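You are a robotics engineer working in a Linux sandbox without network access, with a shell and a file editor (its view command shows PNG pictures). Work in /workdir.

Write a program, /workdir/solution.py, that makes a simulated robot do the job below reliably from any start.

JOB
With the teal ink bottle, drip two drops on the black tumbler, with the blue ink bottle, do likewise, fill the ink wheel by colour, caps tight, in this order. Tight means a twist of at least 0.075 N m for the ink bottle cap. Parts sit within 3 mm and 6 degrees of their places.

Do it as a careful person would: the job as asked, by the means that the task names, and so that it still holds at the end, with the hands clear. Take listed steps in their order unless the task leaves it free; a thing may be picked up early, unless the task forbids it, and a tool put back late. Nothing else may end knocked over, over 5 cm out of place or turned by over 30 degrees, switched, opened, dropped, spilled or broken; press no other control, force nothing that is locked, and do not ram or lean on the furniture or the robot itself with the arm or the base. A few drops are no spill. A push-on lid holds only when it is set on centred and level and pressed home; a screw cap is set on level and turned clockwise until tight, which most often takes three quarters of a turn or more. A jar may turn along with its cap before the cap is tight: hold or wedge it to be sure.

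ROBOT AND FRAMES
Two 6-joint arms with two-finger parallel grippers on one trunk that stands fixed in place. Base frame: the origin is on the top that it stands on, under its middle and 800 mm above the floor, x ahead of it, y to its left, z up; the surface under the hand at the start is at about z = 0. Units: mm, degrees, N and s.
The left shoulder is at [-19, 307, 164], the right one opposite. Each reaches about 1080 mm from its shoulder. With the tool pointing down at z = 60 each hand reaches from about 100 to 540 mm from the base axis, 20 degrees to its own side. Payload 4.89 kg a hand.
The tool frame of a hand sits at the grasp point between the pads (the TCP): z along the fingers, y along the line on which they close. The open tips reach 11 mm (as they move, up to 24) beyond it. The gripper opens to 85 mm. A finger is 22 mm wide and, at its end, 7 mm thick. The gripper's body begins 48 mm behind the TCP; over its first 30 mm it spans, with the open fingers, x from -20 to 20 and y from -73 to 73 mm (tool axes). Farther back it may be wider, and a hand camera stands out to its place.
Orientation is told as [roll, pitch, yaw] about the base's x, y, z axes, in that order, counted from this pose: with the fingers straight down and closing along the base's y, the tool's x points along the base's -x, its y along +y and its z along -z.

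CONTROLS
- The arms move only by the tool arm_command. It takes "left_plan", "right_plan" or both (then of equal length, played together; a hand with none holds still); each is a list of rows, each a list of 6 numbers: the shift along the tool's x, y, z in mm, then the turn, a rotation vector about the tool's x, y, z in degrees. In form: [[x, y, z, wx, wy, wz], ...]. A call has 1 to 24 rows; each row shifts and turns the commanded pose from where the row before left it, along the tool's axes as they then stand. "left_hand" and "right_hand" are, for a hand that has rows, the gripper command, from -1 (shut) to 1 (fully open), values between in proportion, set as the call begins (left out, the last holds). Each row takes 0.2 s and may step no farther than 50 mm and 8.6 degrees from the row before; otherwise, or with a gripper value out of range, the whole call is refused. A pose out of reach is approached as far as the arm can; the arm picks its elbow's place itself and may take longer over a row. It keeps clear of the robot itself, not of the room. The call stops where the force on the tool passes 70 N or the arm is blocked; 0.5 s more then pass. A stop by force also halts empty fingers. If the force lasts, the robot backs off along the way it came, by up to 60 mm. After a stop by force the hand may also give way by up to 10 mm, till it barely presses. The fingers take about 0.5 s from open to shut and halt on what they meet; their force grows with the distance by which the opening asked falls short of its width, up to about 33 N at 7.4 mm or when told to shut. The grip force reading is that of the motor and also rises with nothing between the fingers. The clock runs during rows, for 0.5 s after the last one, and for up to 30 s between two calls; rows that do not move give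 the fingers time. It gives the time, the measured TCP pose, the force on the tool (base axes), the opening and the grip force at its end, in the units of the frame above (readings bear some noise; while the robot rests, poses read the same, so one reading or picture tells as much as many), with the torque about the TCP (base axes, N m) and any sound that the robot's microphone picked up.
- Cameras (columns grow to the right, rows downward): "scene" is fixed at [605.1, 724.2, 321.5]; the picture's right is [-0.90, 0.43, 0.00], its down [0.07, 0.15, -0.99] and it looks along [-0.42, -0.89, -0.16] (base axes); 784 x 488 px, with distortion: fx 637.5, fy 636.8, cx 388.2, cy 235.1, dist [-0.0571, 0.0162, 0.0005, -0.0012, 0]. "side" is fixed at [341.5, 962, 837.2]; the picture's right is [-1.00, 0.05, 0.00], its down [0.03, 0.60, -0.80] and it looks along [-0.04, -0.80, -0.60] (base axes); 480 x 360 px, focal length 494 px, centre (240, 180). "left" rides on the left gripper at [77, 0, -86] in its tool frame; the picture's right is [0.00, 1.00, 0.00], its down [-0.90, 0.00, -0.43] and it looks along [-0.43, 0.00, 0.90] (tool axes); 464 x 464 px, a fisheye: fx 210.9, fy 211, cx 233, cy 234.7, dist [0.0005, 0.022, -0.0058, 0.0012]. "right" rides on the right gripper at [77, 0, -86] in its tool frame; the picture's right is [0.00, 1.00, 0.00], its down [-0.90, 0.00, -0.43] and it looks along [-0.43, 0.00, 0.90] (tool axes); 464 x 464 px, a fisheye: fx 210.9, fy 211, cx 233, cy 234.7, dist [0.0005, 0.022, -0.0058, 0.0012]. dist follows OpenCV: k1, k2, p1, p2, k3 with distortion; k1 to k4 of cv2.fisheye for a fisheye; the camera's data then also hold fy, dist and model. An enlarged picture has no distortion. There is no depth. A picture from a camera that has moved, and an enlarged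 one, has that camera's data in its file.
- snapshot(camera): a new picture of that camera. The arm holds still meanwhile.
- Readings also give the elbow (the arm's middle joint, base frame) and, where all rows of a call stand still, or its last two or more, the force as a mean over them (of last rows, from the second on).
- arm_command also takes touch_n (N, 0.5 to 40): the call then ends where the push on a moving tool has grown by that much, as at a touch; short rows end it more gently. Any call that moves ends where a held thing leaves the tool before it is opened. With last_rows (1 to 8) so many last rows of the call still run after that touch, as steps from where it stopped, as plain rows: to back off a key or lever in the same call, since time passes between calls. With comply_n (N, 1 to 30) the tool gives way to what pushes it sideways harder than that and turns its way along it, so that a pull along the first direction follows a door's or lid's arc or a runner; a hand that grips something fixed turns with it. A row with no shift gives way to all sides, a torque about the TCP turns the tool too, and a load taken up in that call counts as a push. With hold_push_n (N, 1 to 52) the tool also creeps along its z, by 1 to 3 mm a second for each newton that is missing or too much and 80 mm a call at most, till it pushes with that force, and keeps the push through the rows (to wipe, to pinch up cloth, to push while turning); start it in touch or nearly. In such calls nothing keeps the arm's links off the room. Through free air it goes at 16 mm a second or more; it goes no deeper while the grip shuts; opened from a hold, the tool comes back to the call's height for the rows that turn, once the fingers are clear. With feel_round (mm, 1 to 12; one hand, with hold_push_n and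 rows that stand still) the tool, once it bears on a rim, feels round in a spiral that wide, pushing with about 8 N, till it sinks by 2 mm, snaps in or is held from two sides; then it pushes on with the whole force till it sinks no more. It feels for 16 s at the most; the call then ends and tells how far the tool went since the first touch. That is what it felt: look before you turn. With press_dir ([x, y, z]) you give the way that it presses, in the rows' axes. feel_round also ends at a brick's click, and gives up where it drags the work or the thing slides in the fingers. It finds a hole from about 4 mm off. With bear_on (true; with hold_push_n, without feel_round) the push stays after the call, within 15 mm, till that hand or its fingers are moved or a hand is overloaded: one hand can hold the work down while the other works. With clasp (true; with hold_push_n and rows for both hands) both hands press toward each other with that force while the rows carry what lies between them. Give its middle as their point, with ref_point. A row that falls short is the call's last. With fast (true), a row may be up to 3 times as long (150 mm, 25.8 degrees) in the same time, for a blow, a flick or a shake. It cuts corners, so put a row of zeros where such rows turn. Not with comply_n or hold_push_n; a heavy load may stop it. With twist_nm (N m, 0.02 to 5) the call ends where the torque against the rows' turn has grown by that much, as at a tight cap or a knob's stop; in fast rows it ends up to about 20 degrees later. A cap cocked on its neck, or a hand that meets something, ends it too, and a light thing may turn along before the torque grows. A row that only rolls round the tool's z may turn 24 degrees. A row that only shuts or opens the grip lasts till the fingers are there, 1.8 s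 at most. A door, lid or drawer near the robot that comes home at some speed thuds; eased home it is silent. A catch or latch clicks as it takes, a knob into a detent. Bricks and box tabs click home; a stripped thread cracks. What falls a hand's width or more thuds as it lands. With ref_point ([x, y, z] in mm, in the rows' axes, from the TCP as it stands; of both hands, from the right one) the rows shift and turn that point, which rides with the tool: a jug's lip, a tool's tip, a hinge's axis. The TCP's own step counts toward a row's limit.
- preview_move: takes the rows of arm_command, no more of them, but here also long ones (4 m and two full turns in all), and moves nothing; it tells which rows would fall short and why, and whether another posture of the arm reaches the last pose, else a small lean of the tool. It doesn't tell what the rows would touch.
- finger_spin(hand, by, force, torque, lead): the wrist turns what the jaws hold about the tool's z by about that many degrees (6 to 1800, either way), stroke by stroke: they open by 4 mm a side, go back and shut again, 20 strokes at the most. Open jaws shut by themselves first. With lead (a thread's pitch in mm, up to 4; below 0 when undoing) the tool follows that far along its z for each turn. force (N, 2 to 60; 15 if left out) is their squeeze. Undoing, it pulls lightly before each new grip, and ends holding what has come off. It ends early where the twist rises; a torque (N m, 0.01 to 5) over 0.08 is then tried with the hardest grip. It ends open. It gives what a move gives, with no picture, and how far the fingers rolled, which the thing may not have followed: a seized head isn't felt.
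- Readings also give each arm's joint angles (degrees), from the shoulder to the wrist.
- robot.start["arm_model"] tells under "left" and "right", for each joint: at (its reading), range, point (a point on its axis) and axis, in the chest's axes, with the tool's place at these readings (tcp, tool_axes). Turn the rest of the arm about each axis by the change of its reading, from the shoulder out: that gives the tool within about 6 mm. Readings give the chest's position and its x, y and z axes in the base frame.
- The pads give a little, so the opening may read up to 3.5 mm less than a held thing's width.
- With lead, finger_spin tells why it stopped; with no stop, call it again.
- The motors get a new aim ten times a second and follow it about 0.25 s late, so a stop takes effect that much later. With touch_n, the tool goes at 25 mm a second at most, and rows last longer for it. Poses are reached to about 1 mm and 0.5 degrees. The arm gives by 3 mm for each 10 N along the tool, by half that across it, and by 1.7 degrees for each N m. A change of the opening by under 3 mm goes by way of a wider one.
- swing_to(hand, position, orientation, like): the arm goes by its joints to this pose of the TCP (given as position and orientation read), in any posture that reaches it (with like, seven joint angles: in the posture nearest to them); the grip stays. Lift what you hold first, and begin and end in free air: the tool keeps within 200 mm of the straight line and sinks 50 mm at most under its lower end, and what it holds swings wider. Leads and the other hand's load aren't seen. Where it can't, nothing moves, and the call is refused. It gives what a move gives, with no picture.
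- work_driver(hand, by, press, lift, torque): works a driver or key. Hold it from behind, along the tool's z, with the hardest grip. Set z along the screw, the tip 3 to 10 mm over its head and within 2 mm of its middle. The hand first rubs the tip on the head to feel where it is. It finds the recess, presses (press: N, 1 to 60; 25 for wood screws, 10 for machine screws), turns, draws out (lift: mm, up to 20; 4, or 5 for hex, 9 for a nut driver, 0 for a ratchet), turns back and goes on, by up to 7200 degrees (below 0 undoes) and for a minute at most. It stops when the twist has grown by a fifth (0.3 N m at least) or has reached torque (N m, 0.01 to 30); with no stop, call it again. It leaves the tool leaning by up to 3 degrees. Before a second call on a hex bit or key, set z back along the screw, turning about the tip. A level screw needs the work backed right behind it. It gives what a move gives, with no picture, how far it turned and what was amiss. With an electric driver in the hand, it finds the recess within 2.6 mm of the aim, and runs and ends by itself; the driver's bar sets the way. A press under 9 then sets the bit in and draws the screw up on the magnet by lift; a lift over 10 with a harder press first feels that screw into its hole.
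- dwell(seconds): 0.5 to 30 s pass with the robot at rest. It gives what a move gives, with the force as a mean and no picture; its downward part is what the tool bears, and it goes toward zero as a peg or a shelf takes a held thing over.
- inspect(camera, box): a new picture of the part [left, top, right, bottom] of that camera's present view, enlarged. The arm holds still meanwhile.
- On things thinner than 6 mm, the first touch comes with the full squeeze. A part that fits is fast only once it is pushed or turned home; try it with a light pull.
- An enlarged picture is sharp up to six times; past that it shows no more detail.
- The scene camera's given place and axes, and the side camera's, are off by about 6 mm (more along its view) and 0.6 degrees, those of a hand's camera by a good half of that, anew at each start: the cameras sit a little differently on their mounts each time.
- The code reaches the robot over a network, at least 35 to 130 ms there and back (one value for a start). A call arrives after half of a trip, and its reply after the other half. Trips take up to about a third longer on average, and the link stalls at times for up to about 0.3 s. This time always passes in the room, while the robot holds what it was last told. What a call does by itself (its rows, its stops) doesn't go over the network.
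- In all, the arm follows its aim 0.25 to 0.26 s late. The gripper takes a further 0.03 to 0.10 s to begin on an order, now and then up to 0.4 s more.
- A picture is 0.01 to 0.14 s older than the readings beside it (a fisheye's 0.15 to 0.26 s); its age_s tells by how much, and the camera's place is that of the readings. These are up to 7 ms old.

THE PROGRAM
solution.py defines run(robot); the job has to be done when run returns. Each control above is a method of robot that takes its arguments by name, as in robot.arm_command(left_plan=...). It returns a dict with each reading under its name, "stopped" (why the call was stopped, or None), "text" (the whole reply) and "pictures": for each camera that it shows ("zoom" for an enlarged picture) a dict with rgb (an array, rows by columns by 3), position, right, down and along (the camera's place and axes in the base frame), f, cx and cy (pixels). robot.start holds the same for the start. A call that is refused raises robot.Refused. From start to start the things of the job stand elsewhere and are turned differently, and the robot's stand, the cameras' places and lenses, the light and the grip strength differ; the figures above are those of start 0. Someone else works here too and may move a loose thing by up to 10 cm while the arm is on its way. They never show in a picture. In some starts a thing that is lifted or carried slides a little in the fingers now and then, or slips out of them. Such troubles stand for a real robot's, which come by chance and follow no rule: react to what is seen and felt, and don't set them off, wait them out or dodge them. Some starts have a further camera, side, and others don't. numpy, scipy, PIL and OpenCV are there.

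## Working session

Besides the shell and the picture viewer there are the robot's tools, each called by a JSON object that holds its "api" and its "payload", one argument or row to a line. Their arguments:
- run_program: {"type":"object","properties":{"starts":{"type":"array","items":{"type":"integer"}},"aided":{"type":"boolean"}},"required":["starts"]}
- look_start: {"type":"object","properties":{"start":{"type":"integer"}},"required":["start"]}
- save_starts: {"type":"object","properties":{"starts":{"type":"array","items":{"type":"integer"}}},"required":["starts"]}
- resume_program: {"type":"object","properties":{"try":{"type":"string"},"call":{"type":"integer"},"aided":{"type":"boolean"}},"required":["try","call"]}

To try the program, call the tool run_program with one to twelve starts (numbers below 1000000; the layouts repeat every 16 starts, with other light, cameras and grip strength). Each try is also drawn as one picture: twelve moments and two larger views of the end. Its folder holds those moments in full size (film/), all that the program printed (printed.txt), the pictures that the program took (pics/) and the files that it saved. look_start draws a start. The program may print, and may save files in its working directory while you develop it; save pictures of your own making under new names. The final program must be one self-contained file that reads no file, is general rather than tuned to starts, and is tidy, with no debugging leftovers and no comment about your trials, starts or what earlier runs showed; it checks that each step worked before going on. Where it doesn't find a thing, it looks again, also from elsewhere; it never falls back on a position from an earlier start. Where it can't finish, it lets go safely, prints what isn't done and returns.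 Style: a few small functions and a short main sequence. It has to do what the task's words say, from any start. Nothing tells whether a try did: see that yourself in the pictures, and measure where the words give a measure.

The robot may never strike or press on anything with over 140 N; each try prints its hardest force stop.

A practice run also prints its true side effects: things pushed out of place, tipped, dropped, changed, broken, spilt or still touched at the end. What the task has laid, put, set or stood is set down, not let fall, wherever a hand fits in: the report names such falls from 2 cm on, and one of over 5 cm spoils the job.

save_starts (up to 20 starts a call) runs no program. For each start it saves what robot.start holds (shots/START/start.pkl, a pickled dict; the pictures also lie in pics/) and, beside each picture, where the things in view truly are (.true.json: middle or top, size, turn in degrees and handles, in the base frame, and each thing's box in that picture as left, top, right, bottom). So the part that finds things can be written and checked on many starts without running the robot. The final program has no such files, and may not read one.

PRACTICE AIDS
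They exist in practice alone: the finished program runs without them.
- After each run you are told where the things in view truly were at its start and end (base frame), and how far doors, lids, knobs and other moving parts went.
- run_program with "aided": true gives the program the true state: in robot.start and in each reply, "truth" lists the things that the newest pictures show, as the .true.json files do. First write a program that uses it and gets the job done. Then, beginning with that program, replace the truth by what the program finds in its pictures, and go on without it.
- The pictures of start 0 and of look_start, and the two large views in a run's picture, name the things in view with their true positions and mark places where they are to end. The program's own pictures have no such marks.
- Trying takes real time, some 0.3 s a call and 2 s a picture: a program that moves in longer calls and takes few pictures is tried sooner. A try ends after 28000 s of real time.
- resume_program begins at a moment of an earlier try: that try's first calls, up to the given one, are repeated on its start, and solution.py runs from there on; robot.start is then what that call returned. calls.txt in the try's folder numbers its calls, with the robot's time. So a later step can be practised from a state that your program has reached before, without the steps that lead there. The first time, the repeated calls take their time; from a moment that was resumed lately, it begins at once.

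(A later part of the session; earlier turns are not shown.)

```bash
cd /workdir && ls && ls src dev runs && cat src/a_head.py && cat src/c_hand.py
```

```text
dev
pics
runs
shots
solution.py
src
start0
view
dev:
build.sh
cal.py
cal2.py
cam.py
cams2.py
e20.py
e21.py
e22.py
kin.py
last.sh
lib0.py
mont.py
off.py
summ.py
summ2.py
t1.py
t10.py
t11.py
t2.py
t3.py
t4.py
t5.py
t6.py
t7.py
t8.py
t9.py
vis.py
wrap.py

runs:
002_start2
003_start2
005_start2
006_start2
007_start2
008_start2
009_start2
010_start2
011_start2
012_start2
013_start2
014_start2
015_start2
016_start2
017_start2
018_start12
018_start16
018_start2
019_start2
020_start17
020_start28

src:
a_head.py
b_vision.py
c_hand.py
"""Drip teal and blue ink on the tumbler, fill the ink wheel by colour and screw the caps tight.

The left arm does the work and its hand camera does the looking; the right arm is folded away.
Units are mm, degrees, N and s, in the base frame.
"""
from dataclasses import dataclass
from functools import partial

import cv2
import numpy as np
from numpy.linalg import norm
from scipy import ndimage
from scipy.optimize import least_squares, linear_sum_assignment
from scipy.spatial.transform import Rotation

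UP = np.array([0.0, 0.0, 1.0])
STILL = [0.0] * 6

HUES = dict(red=358, orange=19, gold=37, yellow=47, green=120, teal=180, blue=226, purple=266,
            pink=333)
SHADES = [*HUES, "white"]
COLOURS = [shade for shade in SHADES if shade != "gold"]  # those that have a well
DROPS = 2

# Things are stacks of cones: (height, radius, height, radius, grey level).
CAP_SEAT = 56
CAP = [(0, 10.6, 13.5, 10.6, 95), (13.5, 6.4, 33.7, 4.9, 55), (34, 3.9, 34, 3.9, 95)]
BODY = [(0, 14.2, 43, 14.2, 230), (43, 14.2, 54, 9, 230), (2, 13.5, 26, 13.5, 170),
        (26, 13.5, 26, 13.5, 120)]
SHAPES = {
    "cap": CAP,
    "capped": BODY + [(a + CAP_SEAT, ra, b + CAP_SEAT, rb, grey) for a, ra, b, rb, grey in CAP],
    "open": BODY + [(54, 8.5, 65, 7.3, 250), (68, 2.8, 78, 2.6, 60), (78, 2.6, 86, 1.6, 60)],
}
TUMBLER_RADIUS = 37.5
WHEEL_RADIUS, WELL_CIRCLE, WELL_RIM, WELL_FLOOR = 76, 57, 26, 12

YAWS = np.arange(-200, 91, 10)  # what the left wrist allows all over the table
STATIONS = [((300, 120, 260), 0), ((260, -110, 230), 0), ((260, -330, 230), 30),
            ((370, -320, 230), -180), ((370, -100, 230), -180), ((370, 120, 260), -180)]


class Trouble(Exception):
    """A step went wrong; it may be tried again after a new look at the table."""


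@dataclass(eq=False)
class Thing:
    """A bottle or a loose cap: the middle of its underside and the direction of its axis."""
    shape: str
    foot: np.ndarray
    axis: np.ndarray
    colour: str = None

    @property
    def radius(self):
        return SHAPES[self.shape][0][1]

    @property
    def length(self):
        return SHAPES[self.shape][-1][2]

    @property
    def stands(self):
        return self.axis[2] > 0.5

    def at(self, height):
        return self.foot + height * self.axis


# ---------------------------------------------------------------- geometry

def heading(degrees):
    angle = np.radians(degrees)
    return np.stack([np.cos(angle), np.sin(angle), 0 * angle], -1)


def bearing(vector):
    return np.degrees(np.arctan2(vector[1], vector[0]))


def wrap(degrees):
    return (degrees + 180) % 360 - 180


def level(point, z):
    return np.array([point[0], point[1], z], float)


def apart(a, b):
    """Distance seen from above."""
    return norm(np.subtract(a, b)[..., :2], axis=-1)


def tool_axes(orientation, roll=0):
    """The tool's axes as columns, for an orientation as read and a further roll about its z."""
    turn = Rotation.from_euler("xyz", orientation, degrees=True)
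    return (turn * Rotation.from_euler("YZ", [180, roll], degrees=True)).as_matrix()


def grid(centre, half, step):
    """A level square of points; rows run along x and columns along y."""
    n = round(half / step)
    x, y = np.mgrid[-n:n + 1, -n:n + 1] * step
    return np.dstack([x, y, 0 * x]) + centre


def rows_through(poses):
    """The rows of arm_command that lead through a list of (position, axes)."""
    return [[*map(float, a.T @ (q - p)),
             *map(float, Rotation.from_matrix(a.T @ b).as_rotvec(degrees=True))]
            for (p, a), (q, b) in zip(poses, poses[1:])]


# ---------------------------------------------------------------- the arms

class Hand:
    """The left hand and its camera. A pose is a position and the angles (yaw, tilt, roll)."""

    def __init__(self, robot):
        self.robot, self.reading = robot, robot.start
        self.angles = np.array([robot.start["left_orientation"][2], 0.0, 0.0])
        self.mount = np.zeros(6)
        self.lens = robot.start["pictures"]["left"]
        self.lens_pose = self.position, self.axes

    @property
    def position(self):
        return np.array(self.reading["left_position"], float)

    @property
    def axes(self):
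        return tool_axes(self.reading["left_orientation"])

    @property
    def width(self):
        return self.reading["left_width"]

    def play(self, rows, width=None, **options):
        """Run rows; tell whether a touch or twist that was asked for ended them."""
        if width is not None:
            options["left_hand"] = float(np.clip(width / 42.5 - 1, -1, 1))
        for first in range(0, len(rows), 24):
            self.reading = self.robot.arm_command(left_plan=rows[first:first + 24], **options)
            stop = self.reading["stopped"]
            if stop and "asked" not in stop and "feel_round" not in options:
                raise Trouble(stop)
            if stop:
                return True
        return False

    def move(self, *legs, stride=45, **options):
        """Go through legs of (position, angles) in straight lines, resting at each corner."""
        poses, angles = [(self.position, self.axes)], self.angles
        for goal, goal_angles in legs:
            start, turn = poses[-1][0], np.subtract(goal_angles, angles)
            turn_rows = abs(turn).sum() / 7.5
            count = int(max(norm(goal - start) / stride, turn_rows)) + 1
            for share in [*np.arange(1, count + 1) / count, 1]:
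                yaw, tilt, roll = angles + share * turn
                poses.append((start + share * (goal - start), tool_axes([0, tilt, yaw], roll)))
            angles = angles + turn
        self.angles = angles
        return self.play(rows_through(poses), **options)

    def travel(self, goal, angles, height, **options):
        """Rise to a safe height, cross over and come down to the goal."""
        height = max(height, goal[2], self.position[2])
        self.move((level(self.position, height), self.angles), (level(goal, height), angles),
                  (goal, angles), **options)

    def settle(self, goal, within=0.25):
        for _ in range(4):
            if apart(goal, self.position) > within or abs(goal[2] - self.position[2]) > 1:
                self.move((goal, self.angles))

    def sink(self, z, force=3):
        """Go straight down; tell whether something was touched on the way."""
        return self.move((level(self.position, z), self.angles), stride=5, touch_n=force)

    def rise(self, z, **options):
        self.move((level(self.position, max(z, self.position[2])), self.angles), **options)

    def grip(self, width):
        self.play([STILL], width)

    def glance(self):
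        picture = self.robot.snapshot(camera="left")["pictures"]["left"]
        return View(balanced(picture), self.mount)

    def look(self, point, half):
        """An enlarged picture of what lies within half mm of the point."""
        position, axes = self.lens_pose
        lens = View(self.lens, self.mount)
        point = position + axes @ self.axes.T @ (point - self.position)
        size = half * self.lens["f"] / norm(point - lens.eye)
        middle = np.clip(lens.pixel(point), size, len(self.lens["rgb"]) - size)
        box = [int(edge) for edge in (*(middle - size), *(middle + size))]
        picture = self.robot.inspect(camera="left", box=box)["pictures"]["zoom"]
        return View(balanced(picture), self.mount)


def right_pose(start, joints):
    """The right tool's position and axes for these joint angles, in the chest's axes."""
    model = start["arm_model"]["right"]
    position, axes = np.array(model["tcp"], float), np.array(model["tool_axes"], float).T
    for j in reversed(range(len(joints))):
        turn = Rotation.from_rotvec(np.multiply(model["axis"][j], joints[j] - model["at"][j]),
                                    degrees=True).as_matrix()
        position, axes = turn @ (position - model["point"][j]) + model["point"][j], turn @ axes
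    return position, axes


def park_right_arm(robot):
    """Fold the right arm away; its shoulder turns off the table before its upper arm moves."""
    joints = [np.array(robot.dwell(seconds=0.5)["right_joint angles"], float)]
    turned = [max(joints[0][0], 0), *joints[0][1:]]
    for goal in (turned, [10, -40, 0, 70, 30, 90, 0], [60, -45, 0, 70, 25, 90, 0]):
        joints += list(np.linspace(joints[-1], goal, int(abs(goal - joints[-1]).max() / 3) + 2)[1:])
    rows = rows_through([right_pose(robot.start, angles) for angles in joints])
    for first in range(0, len(rows), 24):
        if robot.arm_command(right_plan=rows[first:first + 24])["stopped"]:
            raise Trouble("the right arm was stopped")
```

```bash
cd /workdir && cat src/b_vision.py
```

```text
# ---------------------------------------------------------------- pictures

class View:
    """A picture of the hand camera, whose pose is corrected by the error of its mount."""

    def __init__(self, picture, mount):
        axes = np.array([picture["right"], picture["down"], picture["along"]], float).T
        self.picture = picture
        self.eye = picture["position"] + axes @ mount[:3]
        self.axes = axes @ Rotation.from_rotvec(mount[3:], degrees=True).as_matrix()

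    def pixel(self, points):
        lens = self.picture
        x, y, z = np.moveaxis((points - self.eye) @ self.axes, -1, 0)
        scale = 1 / np.maximum(z, 1e-3)
        if lens.get("model") == "fisheye":
            off_axis = np.hypot(x, y) + 1e-9
            angle = np.arctan2(off_axis, z)
            scale = angle * np.polyval([*lens["dist"][::-1], 1], angle ** 2) / off_axis
        return np.stack([lens["cx"] + lens["f"] * x * scale,
                         lens["cy"] + lens.get("fy", lens["f"]) * y * scale], -1)

    def colours(self, points):
        """What is seen at a two-dimensional array of points; the table is about (1, 1, 1)."""
        where = (self.pixel(points) - 0.5).astype(np.float32)
        return cv2.remap(self.picture["rgb"], where, None, cv2.INTER_LINEAR,
                         borderMode=cv2.BORDER_REPLICATE)

    def cast(self, points, z):
        """Where the lines of sight through the points meet the height z."""
        rays = points - self.eye
        return self.eye + rays * (z - self.eye[2]) / rays[..., 2:]


def balanced(picture):
    """The picture with its colours divided by that of its bright, grey parts."""
    rgb = np.asarray(picture["rgb"], np.float32)
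    grey = rgb.min(2)
    table = np.median(rgb[grey >= 0.7 * np.percentile(grey, 90)], 0)
    return dict(picture, rgb=rgb / np.maximum(table, 1))


def edges(image, faint, blur=0.7):
    """Gradients of about unit length, and shorter where they are faint."""
    slope = np.dstack(np.gradient(cv2.GaussianBlur(image.astype(np.float32), (0, 0), blur)))
    return slope / np.sqrt((slope ** 2).sum(2, keepdims=True) + faint ** 2)


def agreement(seen, drawn):
    """For each shift of the drawn edges, the share of them that is seen."""
    return cv2.matchTemplate(seen, drawn, cv2.TM_CCORR) / norm(drawn, axis=2).sum()


def peak(scores, step):
    """The best of a square of scores, and its shift from the middle."""
    inner = scores[1:-1, 1:-1]
    i, j = np.add(np.unravel_index(inner.argmax(), inner.shape), 1)
    fine = [np.clip((c - a) / (4 * b - 2 * a - 2 * c + 1e-9), -1, 1)
            for a, b, c in (scores[i - 1:i + 2, j], scores[i, j - 1:j + 2])]
    return float(scores[i, j]), level((np.add([i, j], fine) - len(scores) // 2) * step, 0)


def best(scored):
    return max(scored, key=lambda entry: entry[0])


def shades(rgb):
    """For each pixel its hue and the name of its shade ("" if it is dark or dull)."""
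    hue, saturation, value = np.moveaxis(cv2.cvtColor(rgb, cv2.COLOR_RGB2HSV), -1, 0)
    nearest = np.take(SHADES, abs(wrap(hue[..., None] - list(HUES.values()))).argmin(-1))
    white = np.where((saturation < 0.15) & (value > 0.75), "white", "")
    return hue, np.where((saturation > 0.33) & (saturation * value > 0.1), nearest, white)


# ---------------------------------------------------------------- bottles and caps in pictures

def likeness(view, thing, reach, step):
    """How well the thing's outline fits the view, for each shift of it within reach."""
    across = np.cross(thing.axis, [1, 0, 0] if thing.stands else UP)
    rim = heading(np.arange(0, 360, 12))[:, :2] @ [across, np.cross(thing.axis, across)]
    parts = SHAPES[thing.shape]
    outlines = [view.cast(np.r_[thing.at(a) + ra * rim, thing.at(b) + rb * rim],
                          thing.at(thing.length - 15)[2]) for a, ra, b, rb, _ in parts]
    low, high = np.min(outlines, (0, 1)), np.max(outlines, (0, 1))
    middle, n = (low + high) / 2, int((high - low).max() / 2 / step) + 5
    sketch = np.full((2 * n + 1, 2 * n + 1), 255, np.uint8)
    for outline, part in zip(outlines, parts):
        corners = np.int32(((outline - middle)[:, 1::-1] / step + n) * 16 + 0.5)
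        cv2.fillConvexPoly(sketch, cv2.convexHull(corners), part[4], cv2.LINE_AA, 4)
    seen = view.colours(grid(middle, (n + round(reach / step)) * step, step)).mean(2)
    return agreement(edges(seen, 0.055 if step < 1 else 0.03), edges(np.log(np.float32(sketch)), 0.8))


def fit_thing(views, thing, reach, step, turns=(0,)):
    """The score and the pose of the best fit near a guess; a lying thing is also turned."""
    fits = []
    for turn in turns:
        axis = UP if thing.stands else heading(bearing(thing.axis) + turn)
        foot = thing.at(thing.length / 2) - axis * thing.length / 2
        guess = Thing(thing.shape, foot, axis, thing.colour)
        score, shift = peak(np.mean([likeness(v, guess, reach, step) for v in views], 0), step)
        guess.foot = foot + shift
        fits.append((score, guess))
    return best(fits)


def nearest_views(views, point):
    return sorted(views, key=lambda view: apart(view.eye, point))[:4]


def standing_guesses(views):
    """(score, thing) for whatever on the table looks like a standing bottle or cap."""
    xs, ys, half, step = range(90, 600, 60), range(-510, 200, 60), 30, 1.25

    def tile(shape, foot):
        return np.mean([likeness(view, Thing(shape, foot, UP), half, step)[:-1, :-1]
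                        for view in nearest_views(views, foot)], 0)

    guesses = []
    for shape in SHAPES:
        scores = np.block([[tile(shape, level((x, y), 0)) for y in ys] for x in xs])
        for cell in np.argwhere((scores == ndimage.maximum_filter(scores, 25)) & (scores > 0.2)):
            foot = level(cell * step + [xs[0] - half, ys[0] - half], 0)
            guesses.append((scores[tuple(cell)], Thing(shape, foot, UP)))
    return guesses


def ink_colour(view, bottle):
    """The colour of a bottle seen from straight above, and how far its hue is from that."""
    if bottle.stands:  # the ink and the stained shoulder show round the cap
        radii = np.arange(11.8, 13.1, 0.3)[:, None, None]
        points = bottle.at(50) + radii * heading(np.arange(0, 360, 3))
    else:
        along, across = np.mgrid[1:54:0.5, -13:13.1:0.5][..., None]
        points = bottle.at(along) + across * np.cross(bottle.axis, UP)
    hues, names = shades(view.colours(points))
    share, colour = max((np.mean(names == name), name) for name in HUES)
    if share < 0.015:
        return "white", 0
    return colour, abs(np.median(wrap(hues[names == colour] - HUES[colour])))


# ---------------------------------------------------------------- wheel and tumbler in pictures

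def rim_centres(pose):
    """The middles of the wells' rims, for a wheel at (x, y, turn)."""
    turns = pose[2] + np.arange(len(COLOURS)) * 360 / len(COLOURS)
    return level(pose, WELL_RIM) + WELL_CIRCLE * heading(turns)


def rim_edges(view, centre, half, step):
    chroma = np.ptp(view.colours(grid(level(centre, WELL_RIM), half, step)), axis=2)
    return edges(np.log(chroma + 0.17), 0.05 + 0.05 * step, 1.2)


def rim_sketch(centres, half, step):
    radius = apart(grid(0, half, step)[:, :, None], centres).min(2)
    outer, inner = (np.clip((edge - radius) / step + 0.5, 0, 1) for edge in (18.6, 16))
    return edges(outer - 0.4 * inner, 5)


def rough_wheel(views, near, reach):
    """The score and the pose (x, y, turn) of the wheel, in the view that shows it best."""
    sketches = {turn: rim_sketch(rim_centres([0, 0, turn]), 81, 1.5) for turn in range(0, 40, 2)}
    fits = []
    for view in views:
        seen = rim_edges(view, near, 81 + reach, 1.5)
        for turn, sketch in sketches.items():
            score, shift = peak(agreement(seen, sketch), 1.5)
            fits.append((score, level(near + shift, turn)))
    return best(fits)


def seen_rims(view, pose, reach):
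    """Where each rim is seen, and a weight that is zero for a hidden one."""
    sketch, centres = rim_sketch(np.zeros((1, 3)), 21, 0.3), rim_centres(pose)
    scores, shifts = zip(*(peak(agreement(rim_edges(view, centre, 21 + reach, 0.3), sketch), 0.3)
                           for centre in centres))
    return centres + shifts, np.clip(np.array(scores) - 0.25, 0, None) * 2


def exact_wheel(view, rough):
    rims, weights = seen_rims(view, rough, 3)
    if np.count_nonzero(weights) < 3:
        raise Trouble("too little of the wheel is in sight")
    return least_squares(lambda pose: ((rim_centres(pose) - rims).T * weights).ravel(), rough,
                         loss="soft_l1", f_scale=0.1).x


def rim_colours(view, pose):
    """The share of each well's rim (rows) that has each of COLOURS (columns)."""
    points = rim_centres(pose)[:, None] + 17.2 * heading(np.arange(0, 360, 5))
    return (shades(view.colours(points))[1][..., None] == COLOURS).mean(1)


def fit_mount(views, pose):
    """The camera's error on its mount and the wheel's pose that make all views agree."""
    sights = []
    for view in views:
        rims, weights = seen_rims(view, level(rough_wheel([view], pose, 30)[1], pose[2]), 6)
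        sights.append((view.picture, (rims - view.eye) @ view.axes, weights))

    def misses(x):
        errors = [x[3:6] * 0.2]
        for picture, rays, weights in sights:
            view = View(picture, x[:6])
            rims = view.cast(view.eye + rays @ view.axes.T, WELL_RIM)
            errors.append(((rims - rim_centres(x[6:])).T[:2] * weights).ravel())
        return np.concatenate(errors)

    fit = least_squares(misses, np.r_[np.zeros(6), pose], loss="soft_l1", f_scale=0.2)
    log("mount", fit.x, fit.fun.std(), [w.sum() for *_, w in sights])  #DEV
    if fit.fun.std() > 0.4 or min(np.count_nonzero(weights) for *_, weights in sights) < 6:
        raise Trouble("the views of the wheel do not agree")
    return fit.x[:6], fit.x[6:]


def find_tumbler(views):
    """The two ends of the tumbler's axis: where the views agree on the widest dark bar."""
    bars = []
    for z in range(56, 140, 4):
        layer = grid([350, 50, z], 400, 2)[100:-100]
        dark = np.sort([view.colours(layer).min(2) for view in views], 0)[-2] < 0.35
        dark = ndimage.binary_opening(ndimage.binary_closing(dark, iterations=3), iterations=8)
        labels, count = ndimage.label(dark)
        for patch in (layer[labels == i + 1] for i in range(count)):
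            spread, axes = np.linalg.eigh(np.cov(patch.T))
            width, length = np.sqrt(12 * spread[1:])
            if abs(width / 2 - TUMBLER_RADIUS) < 8 and 170 < length < 260:
                bars.append((len(patch), patch.mean(0) + np.outer([-1, 1], length / 2 * axes[:, 2])))
    if not bars:
        raise Trouble("the tumbler is not in sight")
    return best(bars)[1]
```

```bash
cd /workdir && cat dev/build.sh dev/wrap.py dev/e22.py dev/off.py dev/last.sh dev/mont.py dev/kin.py
```

```text
#!/bin/bash
cd /workdir
if [ "$1" = final ]; then cat src/*.py | grep -v '#DEV' > solution.py; else cat src/*.py dev/wrap.py "$@" > solution.py; fi
python3 -c "import ast;ast.parse(open('/workdir/solution.py').read())"; date

# ---- DEV
import pickle, base64, json, time as _time
np.set_printoptions(suppress=True, linewidth=220, precision=2)
_LOG = []
def log(*a):
    with open('log.txt', 'a') as f:
        print(*[round(float(x), 2) if isinstance(x, (float, np.floating)) else np.array(x) if isinstance(x, list) and x and isinstance(x[0], (float, np.floating)) else x for x in a], file=f)
class Spy:
    def __init__(s, r, n=0): s.r = r; s.start = r.start; s.Refused = r.Refused; s.n = n; s.truth = {}; s.note(r.start)
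    def note(s, o):
        if 'truth' in o:
            with open('truth.jsonl', 'a') as f: print(json.dumps([s.n, o['truth']]), file=f)
            s.truth = o['truth']
    def __getattr__(s, name):
        def call(**k):
            o = getattr(s.r, name)(**k); s.n += 1; s.note(o)
            k = {a: len(b) if a.endswith('plan') else round((b + 1) * 42.5, 1) if a.endswith('_hand') else b for a, b in k.items()}
            if 'left_position' in o:
                log('  #%d' % s.n, name[:5], ' '.join('%s=%s' % (a.replace('left_', ''), b) for a, b in k.items()), 't', o['time_s'], o['left_position'], o['left_orientation'], 'F', o['left_force'], 'M', o['left_moment'][2], 'w', o['left_width'], 'g', o['left_grip_force'], 'q7', o['left_joint angles'][6], 'STOP ' + str(o['stopped'])[:150] if o['stopped'] else '', {a: b for a, b in o.items() if not a.startswith(('left', 'right', 'chest', 'stopped')) and a not in ('text', 'pictures', 'truth', 'time_s', 'arm_model')} or '')
            else: log('  #%d' % s.n, name)
            return o
        return call
def run(robot):
    robot=Spy(robot)
    hand=Hand(robot)
    hand.travel(np.array([400,0,300.]),(0,0,0),300)
    park_right_arm(robot)
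    views=[]
    for p,yaw in STATIONS:
        hand.move((np.array(p),(yaw,0,0))); views.append(hand.glance())
    score,pose=rough_wheel(views,np.array([350,-150,0]),350); log(score,pose)
    V=[]
    for yaw,off,z in ((-180,[0,60,0],160),(-90,[-60,0,0],240),(0,[0,60,0],160),(90,[-60,0,0],160)):
        hand.move((level(pose,z)+off,(yaw,0,0))) if V else hand.travel(level(pose,z)+off,(yaw,0,0),200)
        V.append(hand.look(level(pose,WELL_RIM),95))
    hand.mount,pose=fit_mount(V,pose)
    log(rim_colours(View(V[-1].picture,hand.mount),pose).max(1),rim_colours(View(V[-1].picture,hand.mount),pose).argmax(1))
    np.save('mount.npy',np.r_[hand.mount,pose])
    views=[View(v.picture,hand.mount) for v in views]
    try: log(find_tumbler(*dark_space(views)))
    except Trouble as e: log(e)
    G=sorted(standing_guesses(views),key=lambda g:-(g[0]-.12*(g[1].shape=='cap')))
    keep=[]
    for s,t in G:
        if all(apart(t.foot,k.foot)>22 for _,k in keep) and len(keep)<16: keep.append((s,t)); log(s,t.shape,t.foot)
    for s,t in sorted(keep[:12],key=lambda g:g[1].foot[1]):
        if t.shape!='cap' and s>.35:
            hand.travel(level(t.foot,200)+77*heading(70),(70,0,0),200)
            log('look',t.foot)
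            hand.look(t.at(50),25)
    for i in range(3):
        g=np.array([300+20*i,-200+30*i,190.]); hand.move((g,(30*i,0,0))); log('goal',g); hand.settle(g,.15)
import sys,glob,re,json,time
sys.path.insert(0,'/workdir/dev')
from cam import load
exec(''.join(open(f).read() for f in sorted(glob.glob('/workdir/src/*.py'))))
np.set_printoptions(suppress=True,linewidth=200,precision=2)
def log(*a): print(*[round(float(x), 2) if isinstance(x, (float, np.floating)) else x for x in a])
def mount_of(d):
    try: return np.load(d+'/mount.npy')[:6]
    except Exception: return np.array(re.findall(r'mount \[(.*?)\]',open(d+'/log.txt').read())[-1].split(),float)[:6]
def views_of(d,kind): return [View(dict(balanced(load(f)),name=f),mount_of(d)) for f in sorted(glob.glob(d+'/pics/*%s.png'%kind)) if '/000_' not in f]
#!/bin/bash
# montage of the newest run's pictures: last.sh cols size
d=$(ls -d /workdir/runs/* | tail -1)
python3 /workdir/dev/mont.py /workdir/view/a.png $1 $2 $(ls $d/pics/*.png | grep -v /000_ | tail -n +${3:-1} | head -${4:-999})
import cv2,numpy as np,sys,glob
# usage: mont.py out cols size files...
out,cols,size=sys.argv[1],int(sys.argv[2]),int(sys.argv[3])
ims=[]
for f in sys.argv[4:]:
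    i=cv2.imread(f); s=size/i.shape[1]
    i=cv2.resize(i,None,fx=s,fy=s,interpolation=cv2.INTER_CUBIC if s>1 else cv2.INTER_AREA)
    i=cv2.resize(i,(size,i.shape[0]))
    cv2.putText(i,f.split('/')[-3][:14]+'/'+f.split('/')[-1][:-4] if f.count('/')>1 else f,(3,12),0,0.4,(0,255,255),1)
    ims.append(i)
while len(ims)%cols: ims.append(np.zeros((1,size,3),np.uint8))
rows=[]
for k in range(0,len(ims),cols):
    h=max(i.shape[0] for i in ims[k:k+cols])
    rows.append(np.hstack([np.pad(i,((0,h-i.shape[0]),(0,0),(0,0))) for i in ims[k:k+cols]]))
cv2.imwrite(out,np.vstack(rows))
import numpy as np
from scipy.spatial.transform import Rotation as Rot
from lib0 import MODEL, rpy, rot, to_rpy, Z
J=(0,1,3,4,5,6)
def fk_all(h,q):
    m=MODEL[h]
    P=np.array(m['point']+[m['tcp']],float); A=np.array(m['axis'],float); R=np.array(m['tool_axes'],float).T
    for j in J[::-1]:
        T=rot(m['axis'][j],q[j]-m['at'][j]); c=np.array(m['point'][j])
        P[j+1:]=(P[j+1:]-c)@T.T+c; A[j+1:]=A[j+1:]@T.T; R=T@R
    return P+[0,0,164],A,R
def ik(h,q,p,R):
    q=np.array(q,float)
    for it in range(50):
        P,A,Rc=fk_all(h,q)
        e=np.r_[(p-P[7])/200,Rot.from_matrix(R@Rc.T).as_rotvec()]
        if np.linalg.norm(e)<1e-4: break
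        Jm=np.array([np.r_[np.cross(A[j],P[7]-P[j])/200,A[j]] for j in J]).T
        d=np.linalg.solve(Jm.T@Jm+1e-4*np.eye(6),Jm.T@e)
        d*=min(1,0.2/abs(d).max())
        q[list(J)]+=np.degrees(d)
    return q,np.linalg.norm(e)*200
def track(h,q,poses,verbose=True):
    P,A,R=fk_all(h,q); a=(P[7],R)
    for p,R1 in poses:
        p=np.array(p,float)
        w=Rot.from_matrix(a[1].T@R1).as_rotvec(); lo=np.full(7,1e9);hi=-lo; zmin=1e9;emax=0
        for t in np.linspace(0,1,21)[1:]:
            q,e=ik(h,q,a[0]+(p-a[0])*t,a[1]@Rot.from_rotvec(w*t).as_matrix())
            lo=np.minimum(lo,q);hi=np.maximum(hi,q);P,A,_=fk_all(h,q);zmin=min(zmin,P[4,2],P[5,2]);emax=max(e,emax)
        a=(p,R1); rg=np.array(MODEL[h]['range'])
        bad=[j for j in J if lo[j]<rg[j,0] or hi[j]>rg[j,1]]
        if verbose: print(p.round(),'q',q.round(),'elbow',P[3].round(),'w1',P[4].round(),'w2',P[5].round(),'w3',(P[7]-242*R1[:,2]).round(),'zmin %.0f err %.1f'%(zmin,emax),'BAD' if bad else '',bad or '')
    return q
def aim(az,tilt,roll=0):
    "tool z leaning by tilt toward azimuth az, camera on the upper side for roll 0"
    return rot(Z,az)@rot([0,1,0],-tilt)@rpy([0,0,180])@rot(Z,roll)
```

View /workdir/start0/pics/000_scene.png

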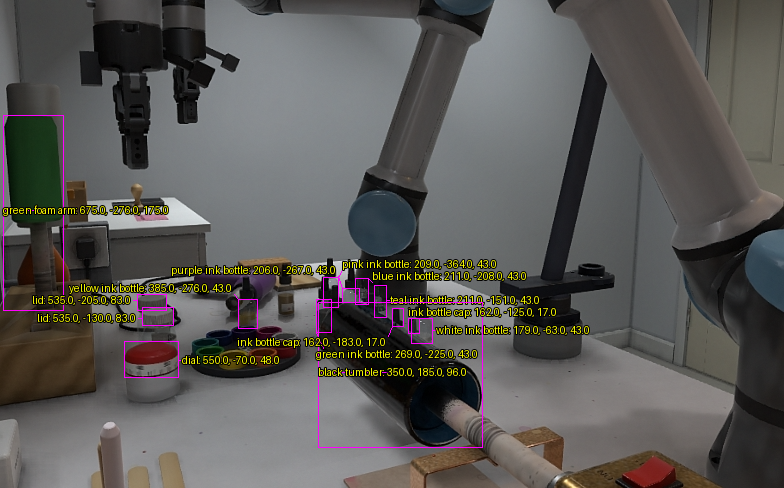

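```bash
cd /workdir && ls shots shots/2 shots/2/pics view pics; cat shots/2/pics/*scene*.true.json | head -c 3500; ls runs/020_start17 runs/017_start2; cat runs/020_start17/log.txt | cut -c1-220 | head -50
```

```text
pics:

shots:
0
1
10
1000
1001
1002
1003
11
12
13
14
15
16
18
2
23
28
3
31
39
4
44
5
6
60
7
8
9

shots/2:
pics
start.pkl

shots/2/pics:
000_left.json
000_left.png
000_left.true.json
000_right.json
000_right.png
000_right.true.json
000_scene.json
000_scene.png
000_scene.true.json
000_side.json
000_side.png
000_side.true.json

view:
a.png
b.png
r.png
scene0.png
scene1.png
scene2.png
scene3.png
side0.png
side1.png
{"time_s": 0.0, "things": [{"name": "teal ink bottle", "centre": [223.0, -201.0, 43.0], "size": [29.0, 29.0, 86.0], "yaw": -82.0, "tilt": 0, "foot_top_z": [0.0, 86.0], "box": [377, 248, 392, 289]}, {"name": "black tumbler", "centre": [350.0, 135.0, 96.0], "size": [75.0, 75.0, 217.0], "yaw": 0.0, "tilt": 90, "foot_top_z": [43.0, 148.0], "box": [246, 278, 322, 390]}, {"name": "blue ink bottle", "centre": [211.0, -258.0, 43.0], "size": [29.0, 29.0, 86.0], "yaw": -70.0, "tilt": 0, "foot_top_z": [0.0, 86.0], "box": [386, 238, 399, 276]}, {"name": "red ink bottle", "centre": [275.0, -173.0, 43.0], "size": [29.0, 29.0, 86.0], "yaw": 78.0, "tilt": 0, "foot_top_z": [0.0, 86.0], "box": [350, 268, 365, 294]}, {"name": "orange ink bottle", "centre": [363.0, -347.0, 43.0], "size": [29.0, 29.0, 86.0], "yaw": -89.0, "tilt": 0, "foot_top_z": [0.0, 86.0], "box": [323, 233, 336, 257]}, {"name": "yellow ink bottle", "centre": [297.0, -229.0, 43.0], "size": [29.0, 29.0, 86.0], "yaw": -81.0, "tilt": 0, "foot_top_z": [0.0, 86.0], "box": [344, 257, 358, 281]}, {"name": "green ink bottle", "centre": [283.0, -277.0, 43.0], "size": [29.0, 29.0, 86.0], "yaw": -88.0, "tilt": 0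, "foot_top_z": [0.0, 86.0], "box": [353, 247, 367, 270]}, {"name": "purple ink bottle", "centre": [184.0, -313.0, 43.0], "size": [29.0, 29.0, 86.0], "yaw": -62.0, "tilt": 0, "foot_top_z": [0.0, 86.0], "box": [399, 241, 412, 265]}, {"name": "pink ink bottle", "centre": [234.0, -380.0, 43.0], "size": [29.0, 29.0, 86.0], "yaw": 95.0, "tilt": 0, "foot_top_z": [0.0, 86.0], "box": [379, 229, 392, 252]}, {"name": "white ink bottle", "centre": [187.0, -99.0, 43.0], "size": [29.0, 29.0, 86.0], "yaw": -85.0, "tilt": 0, "foot_top_z": [0.0, 86.0], "box": [392, 287, 406, 313]}, {"name": "ink bottle cap", "centre": [180.0, -166.0, 17.0], "size": [22.0, 21.0, 34.0], "yaw": -101.0, "tilt": 0, "foot_top_z": [0.0, 34.0], "box": [399, 278, 410, 296]}, {"name": "ink bottle cap", "centre": [162.0, -233.0, 17.0], "size": [22.0, 21.0, 34.0], "yaw": -90.0, "tilt": 0, "foot_top_z": [0.0, 34.0], "box": [409, 264, 419, 282]}, {"name": "ink bottle cap", "centre": [299.0, -397.0, 73.0], "size": [22.0, 21.0, 34.0], "yaw": -106.0, "tilt": 0, "foot_top_z": [56.0, 90.0], "box": [354, 211, 363, 226]}, {"name": "ink bottle cap", "centre": [234.0, -380.0, 73.0], "size": [22.0, 21.0, 34.0], "yaw": 95.0, "tilt": 0, "foot_top_z": [56.0, 90.0], "box": [380, 214, 390, 230]}, {"name": "ink bottle cap", "centre": [363.0, -347.0, 73.0], "size": [22.0, 21.0, 34.0], "yaw": -89.0, "tilt": 0, "foot_top_z": [56.0, 90.0], "box": [324, 218, 333, 234]}, {"name": "turner arm", "centre": [350.0, 245.0, 96.0], "size": [65.0, 65.0, 334.0], "yaw": 0.0, "tilt": 90, "foot_top_z": [50.0, 142.0], "box": [238, 348, 296, 435]}]}runs/017_start2:
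calls.txt
film
film.png
pics
printed.txt
solution.py

runs/020_start17:
calls.txt
film
film.png
log.txt
mount.npy
pics
printed.txt
solution.py
truth.jsonl
  #1 arm_c plan=6 t 1.8 [399.8  -0.2 300.6] [0. 0. 0.] F [-0.2 -0.1 -0.9] M -0.02 w 85.2 g 0.2 q7 36.7  
  #2 dwell seconds=0.5 t 2.9 [399.7  -0.2 300.5] [0. 0. 0.] F [0.8 0.8 0.3] M 0.0 w 85.2 g 0.1 q7 36.7  
  #3 arm_c right_plan=24 t 8.4 [399.7  -0.1 300.5] [0. 0. 0.] F [-0.7  0.9  0.7] M 0.0 w 85.2 g 0.1 q7 36.7  
  #4 arm_c right_plan=18 t 13.0 [399.7  -0.2 300.5] [0. 0. 0.] F [ 0.1  0.  -0.2] M -0.03 w 85.2 g 0.0 q7 36.7  
  #5 arm_c plan=5 t 14.6 [299.5 121.6 257.9] [-0.1 -0.1  0. ] F [0.4 0.  0. ] M 0.02 w 85.2 g 0.0 q7 30.7  
  #6 snapshot
  #7 arm_c plan=7 t 16.8 [ 259.7 -111.9  229. ] [0.1 0.  0. ] F [ 0.3 -0.4 -0.6] M 0.0 w 85.2 g 0.0 q7 55.8  
  #8 snapshot
  #9 arm_c plan=6 t 18.8 [ 260.4 -331.3  230.6] [ 0.   0.  29.9] F [-0.2 -0.6  0.1] M 0.03 w 85.2 g 0.1 q7 95.0  
  #10 snapshot
  #11 arm_c plan=24 t 24.4 [ 352.4 -320.1  231.2] [   0.    -0.2 -143.6] F [ 0.7 -0.4 -0.1] M 0.0 w 85.2 g 0.1 q7 -85.0  
  #12 arm_c plan=6 t 26.3 [ 371.2 -318.   231.8] [   0.1   -0.2 -179.7] F [ 0.  -0.2 -0.8] M 0.02 w 85.2 g 0.1 q7 -122.3  
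  #13 snapshot
  #14 arm_c plan=6 t 28.3 [ 367.9 -100.2  232. ] [ -0.1  -0.1 179.8] F [-0.1 -0.3 -1.2] M 0.0 w 85.2 g 0.1 q7 -133.7  
  #15 snapshot
  #16 arm_c plan=6 t 30.3 [374.3 118.2 259.4] [   0.     0.3 -179.9] F [-0.3  0.7 -0.5] M -0.02 w 85.2 g 0.1 q7 -153.9  
  #17 snapshot
0.48 [ 415.17 -201.25   20.  ]
  #18 arm_c plan=13 t 35.5 [ 414.8 -139.5  158.6] [   0.1    0.  -179.9] F [-0.3 -0.3 -0.2] M -0.02 w 85.2 g 0.0 q7 -134.0  
  #19 inspect
  #20 arm_c plan=14 t 39.1 [ 352.5 -201.7  241.2] [ -0.3   0.2 -90.2] F [0.2 0.  0.3] M 0.0 w 85.2 g 0.0 q7 -36.7  
  #21 inspect
  #22 arm_c plan=14 t 42.7 [ 415.8 -139.7  160.1] [ 0.1 -0.2  0. ] F [-0.2 -0.1 -0.7] M 0.01 w 85.2 g 0.1 q7 46.0  
  #23 inspect
  #24 arm_c plan=14 t 46.3 [ 355.3 -201.8  160.5] [ 0.   0.4 90. ] F [-0.2  0.3  0. ] M 0.01 w 85.2 g 0.1 q7 143.3  
  #25 inspect
mount [  -3.98   -0.86   -2.46   -0.1     0.16   -0.07  416.2  -199.71   20.01] 0.08 [7.89 8.47 8.38 7.89]
[1. 1. 1. 1. 1. 1. 1. 1. 1.] [3 2 1 0 8 7 6 5 4]
[[ 73.48 165.65 168.  ]
 [ 71.86 461.61 168.  ]]
0.63 capped [ 235.   -316.25    0.  ]
0.61 capped [ 347.5 -312.5    0. ]
0.71 cap [ 166.25 -211.25    0.  ]
0.58 capped [ 288.75 -211.25    0.  ]
0.57 capped [ 300.  -397.5    0. ]
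0.56 capped [ 422.5  -336.25    0.  ]
0.55 capped [ 307.5  -138.75    0.  ]
0.62 cap [ 173.75 -163.75    0.  ]
0.49 open [ 226.25 -185.      0.  ]
0.49 capped [ 192.5 -117.5    0. ]
0.48 capped [ 162.5 -322.5    0. ]
0.42 open [ 211.25 -240.      0.  ]
0.3 open [ 346.25 -445.      0.  ]
0.28 open [ 473.75 -398.75    0.  ]
0.25 open [ 375. -160.    0.]
0.23 capped [ 518.75 -231.25    0.  ]
  #26 arm_c plan=8 t 54.2 [ 325.8 -323.6  200.9] [ 0.   0.  69.8] F [-0.5  0.1 -0.3] M 0.01 w 85.2 g 0.1 q7 130.3  
look [ 300.  -397.5    0. ]
  #27 inspect
  #28 arm_c plan=9 t 56.8 [ 449.5 -265.9  198.3] [ 0.   0.  70.3] F [-0.7 -0.8  0.4] M 0.0 w 85.2 g 0.1 q7 120.9  
```

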